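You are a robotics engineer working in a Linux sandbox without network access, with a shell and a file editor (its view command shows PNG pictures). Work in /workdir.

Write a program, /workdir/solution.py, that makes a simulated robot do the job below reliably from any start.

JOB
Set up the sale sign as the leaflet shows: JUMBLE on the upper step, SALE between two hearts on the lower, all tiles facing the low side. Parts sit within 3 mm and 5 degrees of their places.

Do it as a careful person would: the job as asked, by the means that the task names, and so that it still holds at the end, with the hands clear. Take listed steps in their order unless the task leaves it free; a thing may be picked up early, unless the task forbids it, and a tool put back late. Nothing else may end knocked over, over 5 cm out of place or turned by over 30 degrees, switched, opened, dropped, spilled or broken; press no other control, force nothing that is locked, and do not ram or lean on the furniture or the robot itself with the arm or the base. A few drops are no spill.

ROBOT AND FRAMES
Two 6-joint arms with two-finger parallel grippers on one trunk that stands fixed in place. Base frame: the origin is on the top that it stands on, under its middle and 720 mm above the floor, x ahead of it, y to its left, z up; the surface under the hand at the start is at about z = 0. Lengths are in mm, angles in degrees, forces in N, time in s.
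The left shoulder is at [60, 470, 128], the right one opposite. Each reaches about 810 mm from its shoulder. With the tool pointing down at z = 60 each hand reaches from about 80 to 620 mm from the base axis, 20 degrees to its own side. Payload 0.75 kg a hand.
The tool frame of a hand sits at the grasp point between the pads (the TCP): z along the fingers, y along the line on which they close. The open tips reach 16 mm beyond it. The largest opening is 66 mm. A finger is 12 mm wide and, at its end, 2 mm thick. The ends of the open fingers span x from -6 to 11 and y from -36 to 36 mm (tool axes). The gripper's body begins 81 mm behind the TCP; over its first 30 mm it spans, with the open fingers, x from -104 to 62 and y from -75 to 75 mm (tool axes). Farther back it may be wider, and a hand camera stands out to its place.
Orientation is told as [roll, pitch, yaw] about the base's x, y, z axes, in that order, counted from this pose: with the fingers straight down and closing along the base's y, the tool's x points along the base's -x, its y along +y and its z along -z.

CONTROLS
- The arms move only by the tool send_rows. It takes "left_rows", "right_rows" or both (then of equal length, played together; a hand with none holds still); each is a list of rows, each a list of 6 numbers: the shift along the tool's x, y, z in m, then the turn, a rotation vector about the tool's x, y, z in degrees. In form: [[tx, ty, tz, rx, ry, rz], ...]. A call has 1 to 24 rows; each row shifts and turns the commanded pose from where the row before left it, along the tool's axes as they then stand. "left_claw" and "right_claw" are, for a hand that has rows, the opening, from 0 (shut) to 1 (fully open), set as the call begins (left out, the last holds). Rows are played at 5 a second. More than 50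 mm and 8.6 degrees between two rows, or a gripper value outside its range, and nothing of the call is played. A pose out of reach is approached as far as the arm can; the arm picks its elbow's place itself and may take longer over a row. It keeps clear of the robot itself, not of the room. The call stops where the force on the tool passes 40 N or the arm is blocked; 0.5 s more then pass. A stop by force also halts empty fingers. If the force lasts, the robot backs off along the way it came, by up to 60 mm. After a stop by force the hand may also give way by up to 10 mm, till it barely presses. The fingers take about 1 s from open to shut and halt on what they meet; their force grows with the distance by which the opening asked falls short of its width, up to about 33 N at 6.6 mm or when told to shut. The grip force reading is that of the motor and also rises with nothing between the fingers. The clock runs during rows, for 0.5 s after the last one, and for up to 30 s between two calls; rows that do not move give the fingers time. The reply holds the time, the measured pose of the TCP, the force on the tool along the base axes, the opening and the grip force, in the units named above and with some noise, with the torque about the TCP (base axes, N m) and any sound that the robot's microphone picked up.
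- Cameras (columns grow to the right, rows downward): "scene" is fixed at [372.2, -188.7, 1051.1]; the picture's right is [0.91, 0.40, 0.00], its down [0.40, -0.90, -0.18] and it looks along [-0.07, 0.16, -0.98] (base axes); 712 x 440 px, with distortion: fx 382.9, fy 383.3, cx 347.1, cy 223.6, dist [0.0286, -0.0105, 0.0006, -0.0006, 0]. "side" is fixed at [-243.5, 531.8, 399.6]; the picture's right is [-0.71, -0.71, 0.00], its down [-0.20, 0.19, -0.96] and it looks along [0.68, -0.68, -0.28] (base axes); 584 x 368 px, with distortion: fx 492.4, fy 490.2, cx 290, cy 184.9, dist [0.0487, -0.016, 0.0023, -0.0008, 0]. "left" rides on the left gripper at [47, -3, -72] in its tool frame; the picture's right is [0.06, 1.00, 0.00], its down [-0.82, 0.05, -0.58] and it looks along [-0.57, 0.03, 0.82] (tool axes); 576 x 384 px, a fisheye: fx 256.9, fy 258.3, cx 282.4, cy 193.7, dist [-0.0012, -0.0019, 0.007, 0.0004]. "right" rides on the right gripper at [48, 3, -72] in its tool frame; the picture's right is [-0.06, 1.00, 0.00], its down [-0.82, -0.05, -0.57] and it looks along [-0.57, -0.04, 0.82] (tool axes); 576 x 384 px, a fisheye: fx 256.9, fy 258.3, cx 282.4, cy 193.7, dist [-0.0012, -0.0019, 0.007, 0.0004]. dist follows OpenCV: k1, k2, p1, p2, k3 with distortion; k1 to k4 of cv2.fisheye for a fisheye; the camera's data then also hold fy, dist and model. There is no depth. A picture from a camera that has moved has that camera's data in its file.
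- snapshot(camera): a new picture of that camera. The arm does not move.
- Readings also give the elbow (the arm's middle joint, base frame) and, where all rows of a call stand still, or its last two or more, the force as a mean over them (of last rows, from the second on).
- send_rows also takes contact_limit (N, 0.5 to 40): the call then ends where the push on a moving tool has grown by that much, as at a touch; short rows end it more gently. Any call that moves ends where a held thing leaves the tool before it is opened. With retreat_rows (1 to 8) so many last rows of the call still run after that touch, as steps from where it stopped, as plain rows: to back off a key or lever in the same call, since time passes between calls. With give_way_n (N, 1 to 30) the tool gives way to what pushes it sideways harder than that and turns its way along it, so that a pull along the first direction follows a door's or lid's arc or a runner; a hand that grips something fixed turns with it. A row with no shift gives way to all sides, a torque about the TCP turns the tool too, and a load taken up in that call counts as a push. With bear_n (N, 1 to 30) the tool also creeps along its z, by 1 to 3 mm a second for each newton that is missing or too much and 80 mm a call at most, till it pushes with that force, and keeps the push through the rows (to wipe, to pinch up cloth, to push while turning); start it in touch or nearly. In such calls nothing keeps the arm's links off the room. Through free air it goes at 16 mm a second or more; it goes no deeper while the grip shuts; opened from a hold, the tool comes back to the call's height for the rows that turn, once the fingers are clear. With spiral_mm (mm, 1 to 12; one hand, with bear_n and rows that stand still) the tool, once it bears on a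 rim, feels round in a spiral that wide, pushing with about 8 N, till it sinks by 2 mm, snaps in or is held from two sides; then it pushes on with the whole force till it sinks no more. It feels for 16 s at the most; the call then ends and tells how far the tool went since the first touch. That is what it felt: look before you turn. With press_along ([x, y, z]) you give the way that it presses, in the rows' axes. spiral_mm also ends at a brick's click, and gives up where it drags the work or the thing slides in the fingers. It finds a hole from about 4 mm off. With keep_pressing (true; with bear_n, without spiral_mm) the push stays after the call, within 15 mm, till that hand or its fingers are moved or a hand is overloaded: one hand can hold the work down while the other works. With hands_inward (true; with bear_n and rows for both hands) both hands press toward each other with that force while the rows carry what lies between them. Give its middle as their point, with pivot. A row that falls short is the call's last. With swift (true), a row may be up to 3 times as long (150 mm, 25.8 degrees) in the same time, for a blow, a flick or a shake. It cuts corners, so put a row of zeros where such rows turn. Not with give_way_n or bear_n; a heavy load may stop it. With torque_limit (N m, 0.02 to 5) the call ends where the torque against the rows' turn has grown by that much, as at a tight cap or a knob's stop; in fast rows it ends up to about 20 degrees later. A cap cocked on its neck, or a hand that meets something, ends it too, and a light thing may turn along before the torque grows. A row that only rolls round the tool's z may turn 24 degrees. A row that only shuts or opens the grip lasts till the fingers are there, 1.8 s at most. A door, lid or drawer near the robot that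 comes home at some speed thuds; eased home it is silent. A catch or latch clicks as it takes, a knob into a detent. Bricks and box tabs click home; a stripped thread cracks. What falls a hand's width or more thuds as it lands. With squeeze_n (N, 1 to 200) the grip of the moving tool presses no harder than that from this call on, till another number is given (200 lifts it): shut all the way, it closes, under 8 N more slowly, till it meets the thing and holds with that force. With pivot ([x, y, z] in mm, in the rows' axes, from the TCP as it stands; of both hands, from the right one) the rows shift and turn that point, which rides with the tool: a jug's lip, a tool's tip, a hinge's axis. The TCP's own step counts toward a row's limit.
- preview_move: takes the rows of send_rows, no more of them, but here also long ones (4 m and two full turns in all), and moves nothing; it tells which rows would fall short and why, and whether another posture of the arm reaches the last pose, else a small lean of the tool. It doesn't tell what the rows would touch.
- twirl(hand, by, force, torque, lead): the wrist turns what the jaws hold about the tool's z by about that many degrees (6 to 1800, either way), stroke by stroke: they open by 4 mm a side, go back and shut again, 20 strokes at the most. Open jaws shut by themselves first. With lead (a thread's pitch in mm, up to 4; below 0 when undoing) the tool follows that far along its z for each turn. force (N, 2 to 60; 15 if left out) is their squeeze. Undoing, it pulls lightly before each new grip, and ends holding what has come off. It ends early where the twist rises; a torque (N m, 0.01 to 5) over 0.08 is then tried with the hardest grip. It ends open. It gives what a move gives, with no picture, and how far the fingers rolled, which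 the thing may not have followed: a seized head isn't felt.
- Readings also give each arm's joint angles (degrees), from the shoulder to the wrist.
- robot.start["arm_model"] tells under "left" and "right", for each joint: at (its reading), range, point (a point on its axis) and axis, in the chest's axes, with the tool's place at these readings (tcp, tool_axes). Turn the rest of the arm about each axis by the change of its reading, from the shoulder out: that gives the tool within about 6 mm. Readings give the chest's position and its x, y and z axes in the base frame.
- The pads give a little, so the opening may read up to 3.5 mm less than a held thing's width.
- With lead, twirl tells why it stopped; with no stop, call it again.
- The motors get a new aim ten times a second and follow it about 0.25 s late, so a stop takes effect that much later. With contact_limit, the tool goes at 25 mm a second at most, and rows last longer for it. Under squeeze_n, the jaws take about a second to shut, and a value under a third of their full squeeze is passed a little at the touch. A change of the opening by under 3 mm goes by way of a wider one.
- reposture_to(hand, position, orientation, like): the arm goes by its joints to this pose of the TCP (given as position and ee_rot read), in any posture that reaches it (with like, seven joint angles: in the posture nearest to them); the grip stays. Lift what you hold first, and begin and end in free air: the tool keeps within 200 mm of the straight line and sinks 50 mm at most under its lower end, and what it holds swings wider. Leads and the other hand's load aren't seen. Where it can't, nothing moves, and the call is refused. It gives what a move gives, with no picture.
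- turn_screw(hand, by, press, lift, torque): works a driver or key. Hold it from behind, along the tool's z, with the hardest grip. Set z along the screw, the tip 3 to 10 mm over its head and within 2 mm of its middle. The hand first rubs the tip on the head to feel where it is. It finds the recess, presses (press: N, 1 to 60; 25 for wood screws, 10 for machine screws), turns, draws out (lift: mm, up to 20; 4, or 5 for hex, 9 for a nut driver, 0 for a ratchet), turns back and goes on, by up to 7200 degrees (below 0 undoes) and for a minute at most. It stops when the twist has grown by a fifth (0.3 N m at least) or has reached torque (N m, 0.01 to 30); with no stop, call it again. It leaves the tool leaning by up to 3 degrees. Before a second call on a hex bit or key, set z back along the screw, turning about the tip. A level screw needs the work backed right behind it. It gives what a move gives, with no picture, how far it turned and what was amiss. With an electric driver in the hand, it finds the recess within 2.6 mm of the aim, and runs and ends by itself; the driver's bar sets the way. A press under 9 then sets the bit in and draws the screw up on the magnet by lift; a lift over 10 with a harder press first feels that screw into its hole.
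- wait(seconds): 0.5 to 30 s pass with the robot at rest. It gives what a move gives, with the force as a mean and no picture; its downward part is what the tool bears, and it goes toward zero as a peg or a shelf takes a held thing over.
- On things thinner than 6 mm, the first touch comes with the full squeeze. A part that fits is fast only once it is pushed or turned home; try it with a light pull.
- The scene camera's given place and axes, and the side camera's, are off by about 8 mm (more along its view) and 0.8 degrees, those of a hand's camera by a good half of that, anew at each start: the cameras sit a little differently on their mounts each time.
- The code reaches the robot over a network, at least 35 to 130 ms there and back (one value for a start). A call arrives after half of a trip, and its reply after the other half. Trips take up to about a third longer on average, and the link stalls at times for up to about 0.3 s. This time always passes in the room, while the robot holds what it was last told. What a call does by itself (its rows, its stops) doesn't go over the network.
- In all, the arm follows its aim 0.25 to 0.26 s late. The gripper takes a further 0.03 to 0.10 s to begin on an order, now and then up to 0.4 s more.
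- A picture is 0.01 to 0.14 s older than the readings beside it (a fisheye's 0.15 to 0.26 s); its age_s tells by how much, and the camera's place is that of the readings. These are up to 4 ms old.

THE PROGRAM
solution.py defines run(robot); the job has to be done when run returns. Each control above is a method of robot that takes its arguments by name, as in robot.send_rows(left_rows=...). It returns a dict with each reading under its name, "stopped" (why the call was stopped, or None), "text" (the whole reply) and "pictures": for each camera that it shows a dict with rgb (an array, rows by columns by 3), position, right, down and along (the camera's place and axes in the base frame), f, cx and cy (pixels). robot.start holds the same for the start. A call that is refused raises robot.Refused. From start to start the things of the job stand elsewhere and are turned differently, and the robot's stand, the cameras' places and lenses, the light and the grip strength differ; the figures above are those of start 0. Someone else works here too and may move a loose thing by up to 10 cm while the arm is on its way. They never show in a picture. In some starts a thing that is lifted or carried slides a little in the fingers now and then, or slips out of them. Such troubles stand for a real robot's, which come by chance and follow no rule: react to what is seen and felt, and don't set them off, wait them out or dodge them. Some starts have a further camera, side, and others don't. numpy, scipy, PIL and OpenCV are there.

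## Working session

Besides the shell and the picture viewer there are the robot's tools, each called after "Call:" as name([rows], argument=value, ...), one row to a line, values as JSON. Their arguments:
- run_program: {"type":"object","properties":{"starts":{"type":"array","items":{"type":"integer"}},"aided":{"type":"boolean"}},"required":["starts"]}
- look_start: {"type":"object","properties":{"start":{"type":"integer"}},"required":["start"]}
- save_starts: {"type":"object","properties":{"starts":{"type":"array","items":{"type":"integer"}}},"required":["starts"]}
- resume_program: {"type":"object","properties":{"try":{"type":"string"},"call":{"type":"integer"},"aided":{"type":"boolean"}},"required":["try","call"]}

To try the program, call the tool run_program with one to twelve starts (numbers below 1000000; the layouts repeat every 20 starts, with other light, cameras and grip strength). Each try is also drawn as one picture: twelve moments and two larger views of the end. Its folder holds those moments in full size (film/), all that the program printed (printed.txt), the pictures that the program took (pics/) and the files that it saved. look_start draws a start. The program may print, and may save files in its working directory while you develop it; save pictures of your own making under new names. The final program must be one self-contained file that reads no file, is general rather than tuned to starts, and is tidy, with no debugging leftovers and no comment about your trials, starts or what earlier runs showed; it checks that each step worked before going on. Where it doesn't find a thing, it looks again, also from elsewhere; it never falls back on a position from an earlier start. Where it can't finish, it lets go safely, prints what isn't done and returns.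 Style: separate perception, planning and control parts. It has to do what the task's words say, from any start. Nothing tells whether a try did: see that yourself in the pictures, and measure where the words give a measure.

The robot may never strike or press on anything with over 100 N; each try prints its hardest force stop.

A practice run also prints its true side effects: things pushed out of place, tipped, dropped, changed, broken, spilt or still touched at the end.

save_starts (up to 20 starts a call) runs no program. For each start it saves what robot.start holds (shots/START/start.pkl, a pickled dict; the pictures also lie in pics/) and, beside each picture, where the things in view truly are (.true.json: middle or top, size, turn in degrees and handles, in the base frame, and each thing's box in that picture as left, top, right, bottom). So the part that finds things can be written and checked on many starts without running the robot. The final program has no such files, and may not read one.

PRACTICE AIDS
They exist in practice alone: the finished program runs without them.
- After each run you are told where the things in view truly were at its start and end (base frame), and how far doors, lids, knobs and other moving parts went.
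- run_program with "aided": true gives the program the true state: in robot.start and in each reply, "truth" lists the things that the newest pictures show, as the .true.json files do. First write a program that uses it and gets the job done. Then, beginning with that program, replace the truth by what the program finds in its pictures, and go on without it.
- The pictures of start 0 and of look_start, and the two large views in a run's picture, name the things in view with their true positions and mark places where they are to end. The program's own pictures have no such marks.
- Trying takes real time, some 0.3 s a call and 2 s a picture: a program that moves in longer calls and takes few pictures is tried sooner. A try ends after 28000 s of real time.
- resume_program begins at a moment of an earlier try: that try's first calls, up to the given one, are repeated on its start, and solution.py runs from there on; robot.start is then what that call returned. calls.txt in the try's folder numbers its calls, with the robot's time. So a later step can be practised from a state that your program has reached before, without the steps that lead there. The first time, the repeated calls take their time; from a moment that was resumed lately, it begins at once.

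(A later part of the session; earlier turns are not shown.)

```bash
cd /workdir && cat src/39_scene.py src/38_fallen.py
```

```text
# ======================================================================================
# Perception: what is where
# ======================================================================================

# The half turns that leave a tile's shape as it is, and how they change the signs of face and top.
HALF_TURNS = [(np.eye(4), 1, 1), (frame(rotation=turn(2, 180)), -1, 1),
              (frame(rotation=turn(0, 180)), 1, -1), (frame(rotation=turn(1, 180)), -1, -1)]
SURE = 0.7      # enough evidence for a tile's face or top
TRUSTED = 0.35      # enough evidence that a tile is there at all


@dataclass(eq=False)
class Tile:
    """All that is known of one tile. `face` and `top` tell how sure the pose's x and z senses are."""
    pose: np.ndarray
    precision: float = 0.0
    colour_costs: dict = field(default_factory=dict)
    face: float = 0.0
    top: float = 0.0
    trust: float = 0.0
    looks: int = 0      # pictures taken just to study it, since it was last moved
    fallen: bool = False
    pocket: Pocket = None

    @property
    def colour(self):
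        return min(self.colour_costs, key=self.colour_costs.get)

    @property
    def box(self):
        return Box(self.pose, TILE_HALF)

    @property
    def upright(self):
        return self.pose[2, 2] > 0.9

    @property
    def rests(self):
        """The ways of resting to look for, where this tile is."""
        return ALL_RESTS if self.fallen else (resting(self.pose),)

    @property
    def studied(self):
        return self.looks >= 3

    @property
    def unread(self):
        """Whether another look is worth while, to tell face from back or top from foot."""
        return not self.studied and (self.face < SURE or (self.top < SURE and self.pose[2, 0] < 0.5))

    def nearest_half_turn(self, sighting):
        return min(HALF_TURNS, key=lambda entry: angle_between(self.pose, sighting.pose @ entry[0]))

    def take_in(self, sighting):
        half_turn, face_sign, top_sign = self.nearest_half_turn(sighting)
        change = untwist(inverse(self.pose) @ sighting.pose @ half_turn)
        earlier = 0.25 * self.precision
        self.pose = self.pose @ twist(change * sighting.precision / (sighting.precision + earlier))
        self.precision = sighting.precision + earlier
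        self.trust = min(self.trust + sighting.quality - 0.6, 1.0)
        for name, cost in sighting.colour_costs.items():
            self.colour_costs[name] = self.colour_costs.get(name, 0) + cost * sighting.quality
        self.face += face_sign * sighting.face
        if face_sign * sighting.face * self.face > 0:       # else its glyph was but a shadow on the back
            self.top += top_sign * sighting.top
        self.face_forward()

    def face_forward(self):
        """Turns the pose by a half turn, if need be, so that it agrees with the evidence."""
        for half_turn, face_sign, top_sign in HALF_TURNS:
            if self.face * face_sign >= 0 and self.top * top_sign >= 0:
                self.pose, self.face, self.top = self.pose @ half_turn, abs(self.face), abs(self.top)
                break

    def matches(self, sighting):
        return is_near(self.pose, sighting.pose @ self.nearest_half_turn(sighting)[0], 12, 15)


@dataclass(frozen=True, eq=False)
class Home:
    """Where a spare tile stood at first."""
    colour: str
    pose: np.ndarray

    def __str__(self):
        return f"the {self.colour} spare tile in its place"


def levelled(pose, eye):
    """The stand's pose, turned about the eye till it is level, and set on the table."""
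    pose = frame(eye, righting(pose[:3, 2])) @ frame(-eye) @ pose
    return frame((*pose[:2, 3], 0), turn(2, heading(pose[:, 0])))


class Scene:
    """The stand, the board and the tiles, in the frame that both arms are calibrated to."""

    def __init__(self):
        self.stand = None
        self.board = None
        self.tiles = []
        self.homes = []
        self.gone = []      # tiles that are no longer where they were, and have not shown up elsewhere

    def tile_in(self, pocket):
        return next((tile for tile in self.tiles if tile.pocket == pocket), None)

    def loose_tiles(self):
        return [tile for tile in self.tiles if tile.pocket is None]

    def fixed_boxes(self):
        return [*stand_boxes(self.stand), *(tile.box for tile in self.tiles if tile.pocket)]

    def tile_boxes(self, without=None):
        return [tile.box for tile in self.tiles if tile is not without]

    def candidates(self, colour):
        """The loose tiles of that colour: the surest first, then the fallen, then the nearest to the stand."""
        return sorted((tile for tile in self.loose_tiles() if tile.colour == colour),
                      key=lambda tile: (-min(tile.trust, TRUSTED), not tile.fallen, distance(tile.pose, self.stand)))

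    def lacking(self):
        """The colours of which fewer tiles are known than there should be."""
        known = [tile.colour for tile in self.tiles if tile.trust > 0.12]
        needed = [target.colour for target in (*POCKETS, *self.homes)]
        return [colour for colour in dict.fromkeys(needed) if known.count(colour) < needed.count(colour)]

    def is_done(self, target):
        """Whether a pocket is filled, or a spare tile has either not fallen or is back at its home."""
        if isinstance(target, Pocket):
            return self.tile_in(target) is not None
        return all(not tile.fallen or is_near(tile.pose, target.pose, 25, 20)
                   for tile in self.candidates(target.colour)[:1])

    def undone(self):
        return [target for target in (*POCKETS, *self.homes) if not self.is_done(target)]

    def take_stock(self):
        """Closes the first survey, in which all tiles stand on their feet."""
        for tile in self.tiles:
            tile.top = 2.0 if tile.upright else -2.0
            tile.face_forward()
        spares = [self.candidates(colour) for colour in PAINTS if colour not in COLOUR_OF.values()]
        self.homes = [Home(tiles[0].colour, tiles[0].pose) for tiles in spares if tiles and tiles[0].trust > 0.3]
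        self.gone.clear()

    def last_seen(self, colour):
        return next((tile.pose[:3, 3] for tile in reversed(self.gone) if tile.colour == colour), None)

    def add(self, sighting):
        standing = resting(sighting.pose) is UPRIGHT and not is_askew(sighting.pose)
        tile = Tile(sighting.pose, top=0.6 * sighting.pose[2, 2] * standing, fallen=not standing)
        tile.take_in(sighting)
        self.tiles.append(tile)
        missed = sorted((other for other in self.gone if other.colour == tile.colour),
                        key=lambda other: distance(other.pose, tile.pose))
        for other in missed[:1] if tile.colour in self.lacking() else missed:
            self.gone.remove(other)
        return tile

    def doubt(self, tile, amount):
        tile.trust -= amount
        if tile.trust < 0 and tile in self.tiles:
            self.tiles.remove(tile)
            if tile.colour in self.lacking():
                self.gone.append(tile)

    def lose(self, tile):
        """Notes a tile as gone, and with it the unsure ones of its colour, which would pass for it."""
        for other in [*(other for other in self.candidates(tile.colour) if other.trust < TRUSTED), tile]:
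            self.doubt(other, 2)

    def filled_pockets(self):
        return [pocket for pocket in POCKETS if self.tile_in(pocket)]

    def fit_stand(self, picture, prior, held=(), without=None):
        boxes = [*held, *(tile.box for tile in self.loose_tiles() if tile is not without)]
        return see_stand(picture, self.stand, prior, self.filled_pockets(), boxes)

    def discover_stand(self, picture, prior):
        """Seeks the stand all over the picture; True if it was found."""
        for rough in rough_stands(picture):
            unsure = prior + slide_covariance(picture.pose, rough, 12, 2)
            fit = max((see_stand(picture, rough @ frame(rotation=turn(2, yaw)), unsure, self.filled_pockets(), ())
                       for yaw in (0, 180)), key=lambda fit: fit.matched)
            if is_stand(fit, 0.68):
                self.move_stand(levelled(picture.pose @ fit.pose, picture.eye))
                return True
        return False

    def note_stand(self, picture, fit):
        """Follows a small slide of the stand, as far as the fit can tell it."""
        seen = inverse(picture.pose) @ self.stand
        slides = untwist(seen @ twist(0.01 * np.eye(6)[[0, 1, 5]]) @ inverse(seen)) * 100
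        weight = inverse(fit.covariance + np.diag(Calibration.MODEL_NOISE ** 2))
        x, y, angle = np.linalg.solve(slides @ weight @ slides.T + np.diag([2.0, 2.0, 40.0]),
                                      slides @ weight @ untwist(fit.pose @ inverse(seen)))
        self.move_stand(self.stand @ frame((x, y, 0), turn(2, angle)))

    def move_stand(self, stand):
        self.stand = stand
        for tile in self.tiles:
            if tile.pocket:
                tile.pose = stand @ tile.pocket.seat

    def note_tiles(self, picture, centre, radius, rests=(UPRIGHT,), held=None):
        """Brings the tiles within the radius up to date; returns those that were seen."""
        in_hand = [Box(held.pose, TILE_HALF + 2)] if held else []
        near = [tile for tile in self.loose_tiles()
                if tile is not held and np.linalg.norm(tile.pose[:2, 3] - centre[:2]) < radius]
        otherwise = [tile for tile in near
                     if is_askew(tile.pose) or not any(resting(tile.pose) is rest for rest in rests)]
        seen = []
        for tile in otherwise:
            self.look_for(tile, picture, seen, in_hand)
        boxes = [*self.fixed_boxes(), *in_hand, *(tile.box for tile in otherwise if tile in self.tiles)]
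        for sighting in find_tiles(picture, centre, radius, self.board, boxes, rests):
            tile = next((tile for tile in self.loose_tiles() if tile not in seen and tile.matches(sighting)), None)
            if tile:
                tile.take_in(sighting)
                seen.append(tile)
            elif sighting.quality > 0.7:
                seen.append(self.add(sighting))
        for tile in near:
            if tile not in seen and tile not in otherwise:
                self.look_for(tile, picture, seen, in_hand)
        return seen

    def paint_maps(self, pictures, colour):
        twins = [tile.pose for tile in self.tiles if tile.colour == colour and tile.trust > 0.12]
        return [paint_map(picture, colour, self.white_in(picture), twins) for picture in pictures]

    def white_in(self, picture):
        return board_white(picture, self.board, self.fixed_boxes())

    def stray_paint(self, picture, colour, centre, radius):
        """Where the picture shows a patch of that paint that no known tile accounts for; or None."""
        paints = self.paint_maps([picture], colour)
        return painted_spot([picture], paints, centre, radius, self.board, self.fixed_boxes())

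    def note_stray(self, pictures, colour, spot):
        """Makes out, from several pictures, a tile of that colour near the spot, however it lies."""
        paints = self.paint_maps(pictures, colour)
        board = board_box(self.board)
        boxes = [board, *stand_boxes(self.stand, -1),
                 *(tile.box for tile in self.tiles if tile.pocket or (tile.trust > 0.5 and tile.colour == colour))]
        spot = painted_spot(pictures, paints, spot, 70, self.board, boxes)
        if spot is not None:
            boxes = [box for box in boxes if box.clearance(spot[None]) < 110]
            level = find_tiles(pictures[-1], spot, 40, self.board, self.fixed_boxes(), ALL_RESTS)
            guesses = [*covering_poses(pictures, paints, spot, boxes), *(sighting.pose for sighting in level)]
            sighting = sight_fallen(pictures, [self.white_in(picture) for picture in pictures], colour, guesses,
                                    [box for box in boxes if box is not board])
            if sighting:
                self.add(sighting)

    def look_for(self, tile, picture, seen, in_hand):
        """A tile that should show but wasn't among those seen: fits it where it was, else doubts it."""
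        boxes = [*self.fixed_boxes(), *in_hand, *(other.box for other in seen)]
        points = place(tile.pose, TILE_POINTS)
        crowded_out = any(other.box.clearance(points).min() < -3 and other.trust > tile.trust - 0.7 for other in seen)
        upper_face = points[points[:, 2] > points[:, 2].max() - 3]
        if not crowded_out:
            if not picture.shows(upper_face, boxes, 2).all() or distance(tile.pose, picture.pose) > 340:
                return
            white = self.white_in(picture)
            shifts = [(0, 0, -3), (0, 0, 3), *itertools.product((-8, -4, 0, 4, 8), (-6, 0, 6), [0])]
            sightings = [sight_tile(picture, tile.pose @ frame(shift), white, boxes, tile.colour) for shift in shifts]
            sightings = [each for each in sightings if each and each.quality > 0.62 and tile.matches(each)]
            if sightings:
                tile.take_in(max(sightings, key=lambda sighting: sighting.quality))
                seen.append(tile)
                return
        self.doubt(tile, 2 if crowded_out else 0.35)

    def see_seated(self, tile, picture):
        """The tile in its pocket as the picture shows it, in the frame of its seat; None if it doesn't show."""
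        seat = (self.stand if picture.stand is None else picture.stand) @ tile.pocket.seat
        boxes = [*self.tile_boxes(tile), *stand_boxes(self.stand, -1.5)]
        fit = fit_tile(picture, seat, (1.5, 1.5, 3, 3, 3, 2), boxes)
        if fit.share < 0.7:
            fits = [fit_tile(picture, raised(seat, height), (2, 2, 3, 6, 6, 3), boxes) for height in (5, 10, 14)]
            fit = max([fit, *fits], key=lambda other: other.share + 0.1 * (other is fit))
        costs = colour_costs(picture, fit.pose, self.white_in(picture), boxes)
        if fit.tried < 25 or fit.share < 0.6 or costs is None or costs[tile.colour] > min(costs.values()) + 2:
            return None
        return Sighting(inverse(seat) @ fit.pose, fit.share, 0.0, costs, *read_glyph(picture, fit.pose, boxes))

    def unseat(self, tile, sighting):
        """Notes a tile as loose again: as it was seen in the frame of its seat, else as gone."""
        tile.pocket = None
        if sighting is None:
            self.lose(tile)
        else:
            tile.pose, tile.precision = tile.pose @ sighting.pose, 0.0
            tile.face, tile.top = (evidence if evidence < -SURE else 2.0 for evidence in (sighting.face, sighting.top))
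            tile.face_forward()


def sits_well(sighting):
    shift, lean = np.linalg.norm(untwist(sighting.pose).reshape(2, 3), axis=1)
    return shift < 3 and lean < 5 and min(sighting.face, sighting.top) > -SURE


def see_held_tile(picture, mount, tile_in_tool):
    """Fits the tile in the fingers, where it may have slid or turned; the fit's pose is in the camera's axes."""
    into_camera = inverse(mount)
    spread = np.diag([4, 0.6, 4, 0.6, 5, 0.6])

    def edges_at(pose):
        edges, facing = rounded_edges(pose)
        return edges.only(facing.max(1) > 0.06)

    def fit_from(x, z, angle):
        guess = into_camera @ twist([x, 0, z, 0, angle, 0]) @ tile_in_tool
        return fit_edges(picture, guess, edges_at, into_camera, spread ** 2, (10, 6, 4, 2.5, 2))

    fit = fit_from(0, 0, 0)
    if fit.share < 0.85:
        others = [fit_from(*start) for start in itertools.product((-4, 0, 4), (-6, 0, 6, 12), (-16, -8, 0, 8, 16))]
        fit = max([fit, *others], key=lambda other: other.share + 0.08 * (other is fit))
    return fit
# ======================================================================================
# Perception: a fallen tile, which may lie anyhow
# ======================================================================================

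def tile_skin():
    """Patches of a tile's surface: their middles, and their outward normals scaled by their areas."""
    middles, areas = [], []
    for axis, side in itertools.product(range(3), (-1, 1)):
        counts = [int(2 + TILE_HALF[(axis + step) % 3] / 6) for step in (1, 2)]
        points = face_points(axis, side, *((1 / count - 1, 1 - 1 / count, count) for count in counts))
        middles.append(points)
        areas += [side * np.eye(3)[axis] * 4 * TILE_HALF.prod() / TILE_HALF[axis] / len(points)] * len(points)
    return np.vstack(middles), np.array(areas)


SKIN_POINTS, SKIN_AREAS = tile_skin()


def paint_map(picture, colour, white, twins):
    """+1 on patches of that paint, glyphs included, and -1 elsewhere; 0 on known tiles that have it too."""
    tints = tint(blurred(picture.rgb, 0.7) / white)
    costs = {name: np.minimum(paint_cost(tints, name, True), paint_cost(tints, name, False)) for name in PAINTS}
    own = costs.pop(colour)
    others = np.min([cost + (-0.25 if name in BACKGROUNDS else 0.1) for name, cost in costs.items()], 0)
    patches = (own < np.minimum(others, 3)).astype(np.uint8)
    patches = cv2.morphologyEx(patches, cv2.MORPH_OPEN, np.ones((2, 2), np.uint8))
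    patches = cv2.morphologyEx(patches, cv2.MORPH_CLOSE, np.ones((5, 5), np.uint8))
    cv2.drawContours(patches, cv2.findContours(patches, cv2.RETR_EXTERNAL, cv2.CHAIN_APPROX_SIMPLE)[0], -1, 1, -1)
    paint = (2.0 * patches - 1).astype(np.float32)
    for twin in twins:
        cv2.fillConvexPoly(paint, cv2.convexHull(picture.pixels(place(twin, TILE_POINTS * 1.15)).astype(np.int32)), 0)
    return paint * picture.clear


def painted_spot(pictures, paints, centre, radius, board, boxes):
    """The point within the radius that looks most like the middle of a tile in all paint maps; or None."""
    steps = np.arange(-radius, radius + 1, 7.0)
    points = np.stack(np.meshgrid(steps + centre[0], steps + centre[1], np.arange(9, 170, 8.0)), -1).reshape(-1, 3)
    ahead = place(inverse(board), points)[:, 0] - BOARD_HALF[0]
    support = np.min([points[:, 2] - BOARD_TOP, *(box.clearance(points) for box in boxes)], 0)
    points = points[(ahead < 0) & (support < 36) & np.all([box.clearance(points) > 4 for box in boxes], 0)]
    scores = -0.001 * points[:, 2]
    for picture, paint in zip(pictures, paints):
        scores += sample(blurred(paint, 4), picture.pixels(points)) * picture.shows(points, boxes)
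    return points[scores.argmax()] if scores.max() > 0.35 * len(pictures) else None


def covering_poses(pictures, paints, spot, boxes):
    """Poses near the spot at which a tile would cover the painted patches well."""
    def score(vectors):
        poses = twist(vectors)
        points, areas = place(poses, SKIN_POINTS), SKIN_AREAS @ np.swapaxes(poses[:, :3, :3], 1, 2)
        flat = points.reshape(-1, 3)
        room = np.min([flat[:, 2], *(box.clearance(flat) for box in boxes)], 0).reshape(len(poses), -1).min(1)
        total = 60 * len(pictures) * np.minimum(room + 1, 0)
        for picture, paint in zip(pictures, paints):
            shown = np.maximum((areas * unit(picture.eye - points)).sum(-1), 0)
            shown *= ~hidden_by(boxes, picture.eye, flat).reshape(shown.shape)
            total += (shown * sample(paint, picture.pixels(points))).sum(1)
        return total

    random = np.random.default_rng(0)
    for _ in range(4):
        starts = np.c_[spot + random.normal(0, 5, (600, 3)), Rotation.random(600, random).as_rotvec(degrees=True)]
        yield twist(search(score, starts, np.diag([4, 4, 4, 14, 14, 14]), 7, 150)[0])


def fit_in_all(pictures, pose, boxes):
    """Fits a tile that may lie anyhow to several pictures: its pose, and its fit in each."""
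    for spread, slack in ((4, 4), (2, 2.5)):
        covariance = np.diag([1, 1, 1, 4, 4, 4]) * spread ** 2
        for picture in pictures:
            fit = fit_tile(picture, pose, covariance, boxes, slack)
            pose = fit.pose
            covariance = inverse(inverse(covariance) + inverse(fit.covariance)) + 0.3 * np.eye(6)
    return pose, [fit_tile(picture, pose, (0.5, 0.5, 0.5, 0.3, 0.3, 0.3), boxes) for picture in pictures]


def sight_fallen(pictures, whites, colour, guesses, boxes):
    """A tile of that colour near one of the guessed poses, as all the pictures show it; or None."""
    best = (12, None)
    for guess in guesses:
        pose, fits = fit_in_all(pictures, guess, boxes)
        pose = pose if is_askew(pose) else laid_level(pose)
        costs = [colour_costs(picture, pose, white, boxes) for picture, white in zip(pictures, whites)]
        costs = {name: np.mean([each[name] for each in costs if each] or [0]) for name in PAINTS}
        merit = sum(fit.matched - 0.5 * fit.tried for fit in fits)
        if merit > best[0] and costs[colour] < min(costs.values()) + 0.5:
            faces, tops = np.array([read_glyph(picture, pose, boxes) for picture in pictures]).T
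            face, top = faces.sum(), tops[faces * faces.sum() > 0].sum()
            paints = {name: 10.0 * (name != colour) for name in PAINTS if name not in BACKGROUNDS}
            best = (merit, Sighting(pose, 1.0, 1.0, paints, face, top))
    return best[1]
```

```bash
cd /workdir && cat dev/v.py && cat dev/t15.py && cat dev/t23.py && cat src/50_plan.py
```

```text
"""v.py run:t run:t ... : shows the pictures nearest those times with the scene's tiles"""
from tools import *
ims=[]
for a in sys.argv[1:]:
    run,ts=a.split(':')
    for t in ts.split(','):
        n,tt,j,arm,d,tr=at(run,float(t)); p=j.look(arm,d); im=canvas(p,1.3,False)
        for x in j.scene.tiles:
            if x is not arm.tile and not x.pocket and distance(x.pose,p.pose)<400: wire(im,p,x.pose,TILE_HALF,1.3)
        f=p.last_fit; uv=p.project(place(f.pose,f.edges.points)); dots(im,uv[f.hits],1.3,(255,255,0)); dots(im,uv[~f.hits],1.3,(0,0,255))
        cv2.putText(im,f'{run} {tt:.0f} {arm.hand} {p.last_fit.matched}/{p.last_fit.tried}',(5,20),0,.6,(0,255,255),2); ims.append(im[:440,40:-40])
sheet(ims,min(3,len(ims)))
# state at the last rest before a time: why no route?
from tools import *
def state(run,T):
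    L=load(run); t=0
    for i,(name,kw,r) in enumerate(L):
        if r and 't' in r: t=r['t']
        if t>T: break
        if name=='mark:state': st=kw['state']; tt=t
    j=Job(FakeRobot(L[0][2])); sc,arms=pickle.loads(st); j.scene=sc; j.surveyed=True
    for h,(c,q,o,g,ti) in arms.items():
        a=j.arms[h]; a.calibration,a.joints,a.opening,a.grip=c,q,o,g; a.tile=None if ti is None else sc.tiles[ti]
    j.planner=Planner(sc,{h:a.calibration for h,a in j.arms.items()}); return tt,j
if __name__=='__main__':
  for a in sys.argv[1:]:
    run,T,hand=a.split(':'); t,j=state(run,float(T)); arm=j.arms[hand]; P=j.planner; c=arm.calibration
    print('==',a,t,'joints',arm.joints,'tcp',arm.tool[:3,3],'z',arm.tool[:3,2],'x',arm.tool[:3,0],arm.opening,arm.tile and arm.held_pose[:3,3])
    pts=hand_points(arm.opening); boxes=P.obstacles(arm.tile)
    print('  roundtrip',c.joints(arm.tool),'clear',[(b.pose[:3,3].round(),round(P.clearance(arm.tool,pts,[b]))) for b in boxes if P.clearance(arm.tool,pts,[b])<10])
    for h in (0,125,175,225):
        up=P.lifted(hand,arm.tool,h); l=None if up is None else P.line(hand,arm.tool,c.tool(up))
        print('  ',h,up,None if l is None else P.clearance(c.tool(l),pts,boxes))
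# why is there no pick for a fallen tile?
from t15 import *
for a in sys.argv[1:]:
    run,T,col=a.split(':'); t,j=state(run,float(T)); P=j.planner; sc=j.scene
    tile=sc.candidates(col)[0]; loc=inverse(sc.stand)@tile.pose
    print('==',a,t,'stand',sc.stand[:2,3],'tile in stand',loc[:3,3],'axes\n',loc[:3,:3].T)
    boxes=P.obstacles(tile)
    for grips in (ALL_GRIPS,TIGHT_GRIPS):
        out=[]
        for hand in P.calibrations:
            for g in grips:
                tool=tile.pose@g.pose; s=P.strain(hand,np.array([tool,raised(tool,HOVER)])).max()
                if np.isfinite(s):
                    tools=np.array([raised(tool,h) for h in np.linspace(0,HOVER,4)]); bs=[*boxes,TABLE,board_box(sc.board)]
                    cl=[P.clearance(tools,hand_points(g.opening),[b]) for b in bs]; k=int(np.argmin(cl))
                    out.append((round(cl[k],1),hand,g.width,tool[:3,2].round(2),round(s,1),k,len(bs),bs[k].pose[:3,3].round()))
        out.sort(key=lambda o:-o[0])
        for o in out[:6]: print('  ',*o)
        print()
# ======================================================================================
# Planning
# ======================================================================================

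JOINT_LOWS = np.array([-160, -90, 36, -100, 12, -169])
JOINT_HIGHS = np.array([160, 66, 150, 100, 121, 169])
LEEWAY = np.array([10, 3, 20, 60, 3, 4])     # beyond these bounds, for poses that the hand only passes through
TRUNK = Box(frame((5, 0, 300)), np.array([45.0, 45.0, 300.0]))
TABLE = Box(frame((0, 0, -500)), np.array([2000.0, 2000.0, 500.0]))
HOVER = 42.0        # how far over a grasp or a set-down the hand pauses to look
SEAT_OPENING = 28.0     # to let go of a tile between the rows
DRAG_PRESS = 8.0        # how far below its top the fingertips aim, to slide a tile
PEEP_OPENING = 40.0     # to see a tile between the fingers, before and after a slide


def tool_pose(position, yaw, tilt=0.0):
    """Fingers down; a positive tilt lowers the camera's side of the hand."""
    return frame(position, turn(2, yaw) @ TOOL_DOWN @ turn(1, -np.asarray(tilt, float)))


@dataclass(frozen=True, eq=False)
class Grip:
    """How a tile is held: the tool's pose in the tile's frame, and the width between the fingers."""
    pose: np.ndarray
    width: float
    play: float = 11.0      # between each open finger and the tile

    @property
    def opening(self):
        return min(self.width + 2 * self.play, FULL_OPENING)

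    def for_tight_spots(self, play):
        """The grip with less play and, unless it is on the tile's thin rim, nearer to the fingertips."""
        return Grip(self.pose @ frame((0, 0, -8 * (1 - abs(self.pose[0, 2])))), self.width, play)

    def slid_to(self, pose):
        """The grip after the fingers have shut from that pose in the tile's frame and squared the tile."""
        change = untwist(inverse(self.pose) @ pose)
        return replace(self, pose=self.pose @ twist(change * [1, 0, 1, 0, 1, 0]))

    @classmethod
    def of(cls, axis, sense, angle):
        """Closing along the tile's x (0) or y (1) axis, turned about it by the angle from over the top."""
        closing = sense * np.eye(3)[axis]
        approach = twist([0, 0, 0, *(closing * -angle)])[:3, :3] @ [0, 0, -1]
        rotation = np.array([np.cross(closing, approach), closing, approach]).T
        point = np.clip(-approach * [16, 16, 40], [-11, -9, -18], [11, 9, 18]) - 2 * rotation[:, 0]
        return cls(frame(point, rotation), 2 * TILE_HALF[axis])


def grips_at(angles):
    return [Grip.of(*way) for way in itertools.product((0, 1), (-1, 1), angles)]


# For a pocket the camera is on the reader's right, where the pockets are still open.
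SEATING_GRIPS = [Grip.of(0, -1, angle) for angle in (0, 5, 10, 15, 20, -5, -10, -15, -20)]
STANDING_GRIPS = grips_at((-15, 0, 15))
RIGHTING_GRIPS = grips_at((-45, 45))        # to stand up a tile that lies
TIPPING_GRIPS = grips_at((-135, 135))       # to lay down a tile that stands on its head
ALL_GRIPS = grips_at(np.arange(-180, 180, 7.5))
TIGHT_GRIPS = [[grip.for_tight_spots(play) for grip in ALL_GRIPS] for play in (6.0, 4.0)]

# The shut hand, leaning and turned every way, with its fingertips on the origin.
DRAG_TOOLS = np.array([frame(rotation=turn(2, bearing) @ turn(1, lean) @ turn(2, spin) @ TOOL_DOWN)
                       for lean in (0, 15, 25, 35, 45) for bearing in range(0, 360 if lean else 1, 30)
                       for spin in range(0, 360, 30)]) @ frame((-3.6, 0, -16.5))
DRAG_WAYS = [frame(np.outer(np.arange(0, length + 1, 10), turn(2, bearing)[:, 0]))
             for length in (30, 50, 70, 100, 130, 170, 220, 280) for bearing in range(0, 360, 15)]


# A tile goes into its pocket leaning, one corner first, and is righted while that corner is drawn into
# the pocket's corner. Each row: the tile's corner from the pocket's (x, y, z), the lean about y and about x.
ENTRY_LOOK = [(4, 3.5, 24, 17, 13)]
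ENTRY_APPROACH = [(4, 3.5, 18, 16.2, 12.5), (4, 3.5, 12, 15.5, 12), (4, 3.5, 6, 14.8, 11.5)]
ENTRY_CATCH = [(4, 3.5, 2, 14.3, 11.2), (4, 3.5, -1.5, 14, 11), (3.5, 2.5, -3.5, 13.4, 10.6),
               (1.5, 0.5, -4.5, 12.4, 10), (-0.3, -1.2, -5.5, 11, 9), (-1.2, -2, -7, 9.5, 7.5)]
ENTRY_HOME = [(-1.2, -2, -9, 7.5, 5.8), (-0.9, -1.4, -11, 5.2, 4), (-0.3, -0.6, -13, 3, 2.2), (0.4, 0.3, -14.5, 1, 0.8),
              (0.75, 0.7, -15.5, 0, 0)]
LEADING_CORNER = frame(-TILE_HALF)


def pocket_corner(stand, pocket):
    return stand @ frame(pocket.mouth - [TILE_HALF[0] + 0.75, POCKET_HALF_WIDTH, 0])


def corner_place(stand, pocket, tile_pose):
    """Where the tile's leading corner is, from the pocket's."""
    return (inverse(pocket_corner(stand, pocket)) @ tile_pose @ LEADING_CORNER)[:3, 3]


def entry_tools(stand, pocket, grip, rows, firmness=0.0):
    """The tool poses for rows of the entry; firmness draws the corner that many mm farther, and deeper."""
    rows = np.array(rows, float)
    corners = rows[:, :3] - firmness * (rows[:, :1] < 0) * [0.5, 1, 0.3]
    leaning = frame(corners, turn(1, -rows[:, 3]) @ turn(0, rows[:, 4]))
    return pocket_corner(stand, pocket) @ leaning @ inverse(LEADING_CORNER) @ grip.pose


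def crampedness(room):
    return np.inf if room < 2 else (max(12 - room, 0) / 4) ** 2


def finite(costs):
    return {way: cost for way, cost in costs.items() if np.isfinite(cost)}


@dataclass
class Move:
    """One pick and place: to a pose on the board or, without one, to the tile's pocket."""
    hand: str
    grip: Grip
    goal: np.ndarray


@dataclass
class Drag:
    """One slide of a tile under the shut fingertips, through these tool poses."""
    hand: str
    tools: np.ndarray


class Planner:
    def __init__(self, scene, calibrations):
        self.scene, self.calibrations = scene, calibrations
        self.failures = []      # hand and tool pose of each pick or set-down that went wrong

    @contextmanager
    def trying(self, hand, tool):
        """If the enclosed step fails, poses near this one are shunned from then on."""
        self.failures.append((hand, tool))
        yield
        self.failures.pop()

    def ill_fame(self, hand, tool):
        failed = sum(other == hand and is_near(tool, pose, 20, 12) for other, pose in self.failures)
        return 4 * failed if failed < 3 else np.inf

    def obstacles(self, without=None):
        board = self.scene.board
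        leaflet = board @ frame((BOARD_HALF[0] + 8, 0, 0), turn(1, 33)) @ frame((20, 0, 165))
        return [*stand_boxes(self.scene.stand), *self.scene.tile_boxes(without), TRUNK,
                Box(leaflet, np.array([20.0, BOARD_HALF[1], 165.0]))]

    def joints(self, hand, tools, leeway=0):
        """Joint angles for the tool pose(s); NaN where the arm would be near a limit."""
        joints = self.calibrations[hand].joints(tools)
        within = ((joints > JOINT_LOWS - leeway) & (joints < JOINT_HIGHS + leeway)).all(-1, keepdims=True)
        return np.where(within, joints, np.nan)

    def strain(self, hand, tools):
        """How awkward the pose(s) are for the arm; infinite when out of reach."""
        joints = self.joints(hand, tools)
        lean = np.degrees(np.arccos(np.clip(-tools[..., 2, 2], -1, 1)))
        cost = (np.maximum(58 - joints[..., 2], 0) / 12) ** 2 + (lean / 20) ** 2 + (joints[..., 5] / 200) ** 4
        return np.where(np.isnan(cost) | (lean > 61), np.inf, cost)

    @staticmethod
    def clearance(tools, points, boxes, enough=25.0):
        """The least distance between the boxes and the points, carried to the tool pose(s)."""
        points = place(tools, points).reshape(-1, 3)
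        least = enough
        for box in boxes:
            reach = np.abs(box.pose[:3, :3]) @ box.half + enough
            near = points[(np.abs(points - box.pose[:3, 3]) < reach).all(1)]
            if len(near):
                least = min(least, box.clearance(near).min())
        return least

    def room_to_grip(self, tool, opening, boxes, rise=HOVER):
        """The open hand's clearance on its way down to a pose."""
        tools = np.array([raised(tool, height) for height in np.linspace(0, rise, 4)])
        return self.clearance(tools, hand_points(opening), [*boxes, TABLE, board_box(self.scene.board)])

    def room_to_peep(self, tool, boxes):
        return self.clearance(raised(tool, HOVER), hand_points(PEEP_OPENING), boxes)

    def grip_cost(self, hand, tile_pose, grip, boxes, rise=HOVER, opening=None):
        tool = tile_pose @ grip.pose
        cost = self.strain(hand, np.array([tool, raised(tool, rise)])).max()
        if np.isfinite(cost):
            room = self.room_to_grip(tool, opening or grip.opening, boxes, rise)
            cost += crampedness(room) + self.ill_fame(hand, tool)
        return cost

    def room_to_enter(self, hand, pocket, grip, boxes):
        """The hand's clearance while it brings a tile into the pocket; negative if it can't get there."""
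        tools = entry_tools(self.scene.stand, pocket, grip, [ENTRY_LOOK[0], ENTRY_CATCH[2], ENTRY_HOME[-1]])
        if np.isnan(self.joints(hand, tools, LEEWAY)).any():
            return -np.inf
        return self.clearance(tools, hand_points(grip.width), boxes)

    def seating_cost(self, hand, pocket, grip, boxes):
        """Grips that hide the tile's narrow side from the camera cost more: that side tells how it leans."""
        stand = self.scene.stand
        cost = self.grip_cost(hand, stand @ pocket.seat, grip, boxes, opening=SEAT_OPENING)
        leaning = entry_tools(stand, pocket, grip, [ENTRY_LOOK[0], ENTRY_CATCH[2]])
        if np.isinf(cost + self.strain(hand, leaning).max()) or self.room_to_enter(hand, pocket, grip, boxes) < 4:
            return np.inf
        eye = (grip.pose @ self.calibrations[hand].mount)[:3, 3]
        return cost + 10 * (abs(eye[1]) < TILE_HALF[1] + 8)

    def placing_costs(self, tile, target):
        """The cost of each way (hand, grip) by which the tile can be put into its pocket or at its home."""
        boxes = self.obstacles(tile)
        if not isinstance(target, Pocket):
            return finite({(hand, grip): self.grip_cost(hand, target.pose, grip, boxes)
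                           for hand in self.calibrations for grip in STANDING_GRIPS})
        right, left = ({(hand, grip): self.seating_cost(hand, target, grip, boxes) for grip in SEATING_GRIPS}
                       for hand in ("right", "left"))
        return finite(right) or finite(left)    # the entry leans toward the right shoulder

    def best_way(self, tile_pose, placing_costs, boxes):
        """The cheapest of those ways by which a tile can also be taken from that pose: cost, hand, grip."""
        best = (np.inf, None, None)
        for (hand, grip), cost in sorted(placing_costs.items(), key=lambda item: item[1]):
            if cost < best[0]:
                cost += self.grip_cost(hand, tile_pose, grip, boxes)
                best = min(best, (cost, hand, grip), key=lambda way: way[0])
        return best

    def free_spots(self, boxes):
        """Points on the board with room round them."""
        grid = np.stack(np.meshgrid(np.arange(-140, 141, 20), np.arange(-330, 331, 30), BOARD_TOP + 20), -1)
        spots = place(self.scene.board, grid.reshape(-1, 3))
        boxes = [*boxes, *(tile.box for tile in self.scene.gone if tile.pose[2, 3] < 50)]
        return spots[np.all([box.clearance(spots) > 46 for box in boxes], 0), :2]

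    def is_free(self, goal, grip, tile):
        """Whether the tile, and the hand that lets go of it, have room at the goal."""
        boxes = self.obstacles(tile)
        room_for_hand = self.room_to_grip(goal @ grip.pose, grip.opening, boxes)
        return self.clearance(goal, TILE_POINTS, boxes) > 8 and room_for_hand > -2

    def picks(self, tile_pose, grips, boxes):
        """The ways in which a tile can be taken from that pose by one of the grips: cost, hand, grip."""
        picks = [(self.grip_cost(hand, tile_pose, grip, boxes) + grip.width / 16, hand, grip)
                 for hand in self.calibrations for grip in grips]
        return [pick for pick in picks if np.isfinite(pick[0])]

    def next_move(self, tile, target):
        """The next pick and place that brings the tile toward its pocket or home; None if there is none."""
        boxes = self.obstacles(tile)
        placing_costs = self.placing_costs(tile, target)
        if not placing_costs:
            return None
        cost, hand, grip = self.best_way(tile.pose, placing_costs, boxes)
        if cost < min(placing_costs.values()) + 10:
            return Move(hand, grip, None if isinstance(target, Pocket) else target.pose)
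        righting_costs, tipping_costs = (dict.fromkeys(itertools.product(self.calibrations, grips), 0.0)
                                         for grips in (RIGHTING_GRIPS, TIPPING_GRIPS))
        for grips in (ALL_GRIPS, *TIGHT_GRIPS):
            picks = self.picks(tile.pose, grips, boxes)
            for rests, onward_costs in (([UPRIGHT], placing_costs), ([UPRIGHT], None), (LYING, righting_costs),
                                        ([ON_HEAD], tipping_costs)):
                move = self.move_aside(tile, picks, rests, onward_costs)
                if move:
                    return move
        return None

    def presses(self, tile, boxes):
        """The ways to bear on the middle of the tile's upper face with the shut fingers: cost, hand, tool pose."""
        axis = np.abs(tile.pose[2, :3]).argmax()
        pose = tile.pose if is_askew(tile.pose) else laid_level(tile.pose)
        top = pose[:3, 3] + pose[:3, axis] * TILE_HALF[axis] * np.sign(pose[2, axis])
        tools = frame(top - [0, 0, DRAG_PRESS]) @ DRAG_TOOLS
        presses = []
        for hand in self.calibrations:
            strains = np.maximum(self.strain(hand, tools), self.strain(hand, raised(tools, HOVER)))
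            for strain, tool in zip(strains[np.isfinite(strains)], tools[np.isfinite(strains)]):
                room = min(self.room_to_grip(tool, 0, boxes), self.room_to_peep(tool, boxes))
                presses.append((strain + crampedness(room) + self.ill_fame(hand, tool), hand, tool))
        return sorted((press for press in presses if np.isfinite(press[0])), key=lambda press: press[0])

    def is_handy(self, tile_pose, boxes):
        """Whether the fingers get round a tile at that pose easily."""
        return sum(cost < 9 for cost, _, _ in self.picks(tile_pose, ALL_GRIPS[::2], boxes)) > 1

    def next_drag(self, tile):
        """The shortest slide that makes the tile handy; None if there is none, or no need."""
        boxes, board = self.obstacles(tile), board_box(self.scene.board)
        presses = [] if self.is_handy(tile.pose, boxes) else self.presses(tile, boxes)
        room = min(self.clearance(tile.pose, TILE_POINTS, boxes), 3) - 0.5
        for way in DRAG_WAYS if presses else ():
            goal = laid_level(way[-1] @ tile.pose)
            on_board = board.clearance(place(goal, TILE_POINTS) * [1, 1, 0]).max() < 1
            if not (on_board and self.clearance(way @ tile.pose, TILE_POINTS, boxes) > room
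                    and self.is_handy(goal, boxes)):
                continue
            for _, hand, tool in presses:
                tools = way @ tool
                if (np.isfinite(self.strain(hand, np.array([*tools, raised(tools[-1], HOVER)]))).all()
                        and min(self.clearance(tools, hand_points(0), boxes), self.room_to_peep(tools[-1], boxes)) > 3):
                    return Drag(hand, tools)
        return None

    def move_aside(self, tile, picks, rests, onward_costs=None):
        """The cheapest move by one of the picks (cost, hand, grip) that lays the tile on a free spot.

        With onward costs, it has to be a spot from which the tile can be taken by one of those ways.
        """
        boxes = self.obstacles(tile)
        yaws = np.arange(-180, 180, 30) + heading(self.scene.stand[:, 0])
        goals = np.array([frame((*spot, BOARD_TOP + rest_height(rest)), turn(2, yaw) @ rest)
                          for spot in self.free_spots(boxes) for yaw in yaws for rest in rests])
        if not picks or not len(goals):
            return None
        carrying = np.linalg.norm(goals[:, :2, 3] - tile.pose[:2, 3], axis=1) / 300
        onward = np.min([cost + self.strain(hand, raised(goals @ grip.pose, HOVER))
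                         for (hand, grip), cost in onward_costs.items()], 0) if onward_costs else 0
        estimates = np.array([cost + carrying + onward + self.strain(hand, raised(goals @ grip.pose, HOVER))
                              for cost, hand, grip in picks])
        best = (np.inf, None)
        for index in np.argsort(estimates, axis=None)[:400]:
            if estimates.flat[index] >= best[0]:
                break
            (cost, hand, grip), goal = picks[index // len(goals)], goals[index % len(goals)]
            cost += self.grip_cost(hand, goal, grip, boxes) + carrying[index % len(goals)]
            if cost < best[0] and onward_costs:
                cost += self.best_way(goal, onward_costs, boxes)[0]
            if cost < best[0]:
                best = (cost, Move(hand, grip, goal))
        return best[1]

    def line(self, hand, start, end, step=12.0):
        """Joint angles along the straight way between two tool poses; None if the arm can't follow it."""
        change = untwist(inverse(start) @ end)
        count = int(max(np.linalg.norm(change[:3]) / step, np.linalg.norm(change[3:]) / 4)) + 1
        path = self.joints(hand, start @ twist(np.linspace(0, 1, count + 1)[1:, None] * change), LEEWAY)
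        return None if np.isnan(path).any() else path

    def lifted(self, hand, tool, height):
        """Joint angles with the tool at that height at least, and nearer to the shoulder or farther if need be."""
        inward = unit((self.calibrations[hand].foot[:3, 3] - tool[:3, 3]) * [1, 1, 0])
        shifts = np.outer(sorted(range(-120, 121, 10), key=abs), inward) + [0, 0, max(height - tool[2, 3], 0)]
        joints = self.joints(hand, frame(shifts) @ tool, LEEWAY)
        good = joints[:, 2] > JOINT_LOWS[2] - 4
        return joints[good.argmax()] if good.any() else None

    def within_reach(self, hand, tool):
        joints = self.lifted(hand, tool, 0)
        return tool if joints is None else self.calibrations[hand].tool(joints)

    def leg(self, hand, start, end):
        """From joint angles to others: on a straight way if the arm can follow it."""
        path = self.line(hand, *self.calibrations[hand].tool([start, end]))
        return between(start, end) if path is None else path

    def route(self, hand, start, goal, points, boxes):
        """Joint paths (up, across, down) from joint angles to a tool pose: the lowest that keeps clear."""
        calibration = self.calibrations[hand]
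        begin, end = calibration.tool(start), self.joints(hand, goal, LEEWAY)
        if np.isnan(end).any():
            return None
        tile_tops = Box(raised(TABLE.pose, BOARD_TOP + 2 * TILE_HALF[2]), TABLE.half)
        untouched = [box for box in boxes if self.clearance(begin, points, [box]) > -6]
        plumb = [frame(pose[:3, 3], righting(-pose[:3, 2]) @ pose[:3, :3]) for pose in (begin, goal)]
        best = (2, None)
        for poses, height in itertools.product(((begin, goal), plumb), (0, 125, 150, 175, 200, 225, 260)):
            up, down = (self.lifted(hand, pose, height) for pose in poses)
            if up is None or down is None:
                continue
            legs = [self.leg(hand, start, up), between(up, down), self.leg(hand, down, end)]
            rooms = [self.clearance(calibration.tool(leg), points, near)
                     for leg, near in zip(legs, ([*untouched, TABLE], [*boxes, tile_tops], [*boxes, TABLE]))]
            room = min(rooms[0] + 14, rooms[1], rooms[2] + 8)
            if room > best[0] + 2:
                best = (room, [leg for leg, first in zip(legs, (start, up, down))
                               if np.abs(leg[-1] - first).max() > 0.05])
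            if best[0] >= 17:
                break
        return best[1]

    def viewpoint(self, joints, point, bearings, slants, reach, without=None):
        """Hand and tool pose from which the camera sees the point; None if there is none.

        It looks along one of the bearings, by one of the slants from straight down, and from that far.
        Earlier bearings and slants are preferred.
        """
        boxes, options = self.obstacles(without), []
        for hand, bearing, slant, off_axis in itertools.product(joints, bearings, slants, (12, 22, 32, 42, 52)):
            eye = point - turn(2, bearing) @ turn(1, -slant) @ [0, 0, -reach]
            tool = tool_pose((0, 0, 0), bearing, slant - off_axis)
            tool[:3, 3] = eye - tool[:3, :3] @ self.calibrations[hand].mount[:3, 3]
            cost = self.strain(hand, tool) + np.abs(self.joints(hand, tool) - joints[hand]).max() / 90
            if np.isfinite(cost):
                cost += (max(off_axis - 22, 0) / 25) ** 2 + 4 * hidden_by(boxes, eye, point[None], 8)[0]
                options.append((cost + 0.3 * list(bearings).index(bearing) + slants.index(slant), hand, tool))
        for _, hand, tool in sorted(options, key=lambda option: option[0]):
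            if self.clearance(tool, hand_points(FULL_OPENING), self.obstacles()) > 18 and tool[2, 3] > 108:
                return hand, tool
        return None


def between(start, end, step=3.5):
    """Joint angles on the straight way in joint space, without the start."""
    count = int(np.abs((end - start) * [1, 1, 1, 0.5, 0.5, 0.25]).max() / step) + 1
    return start + np.linspace(0, 1, count + 1)[1:, None] * (end - start)
```

```bash
cd /workdir/dev && grep -E "^ *(19[0-9]|20[0-9])\." ../runs/017_start175/out.txt | cut -c1-220 | head -20; python v.py 017_start175:183,205,269,1339,1412,1480
```

```text
(no output)
```

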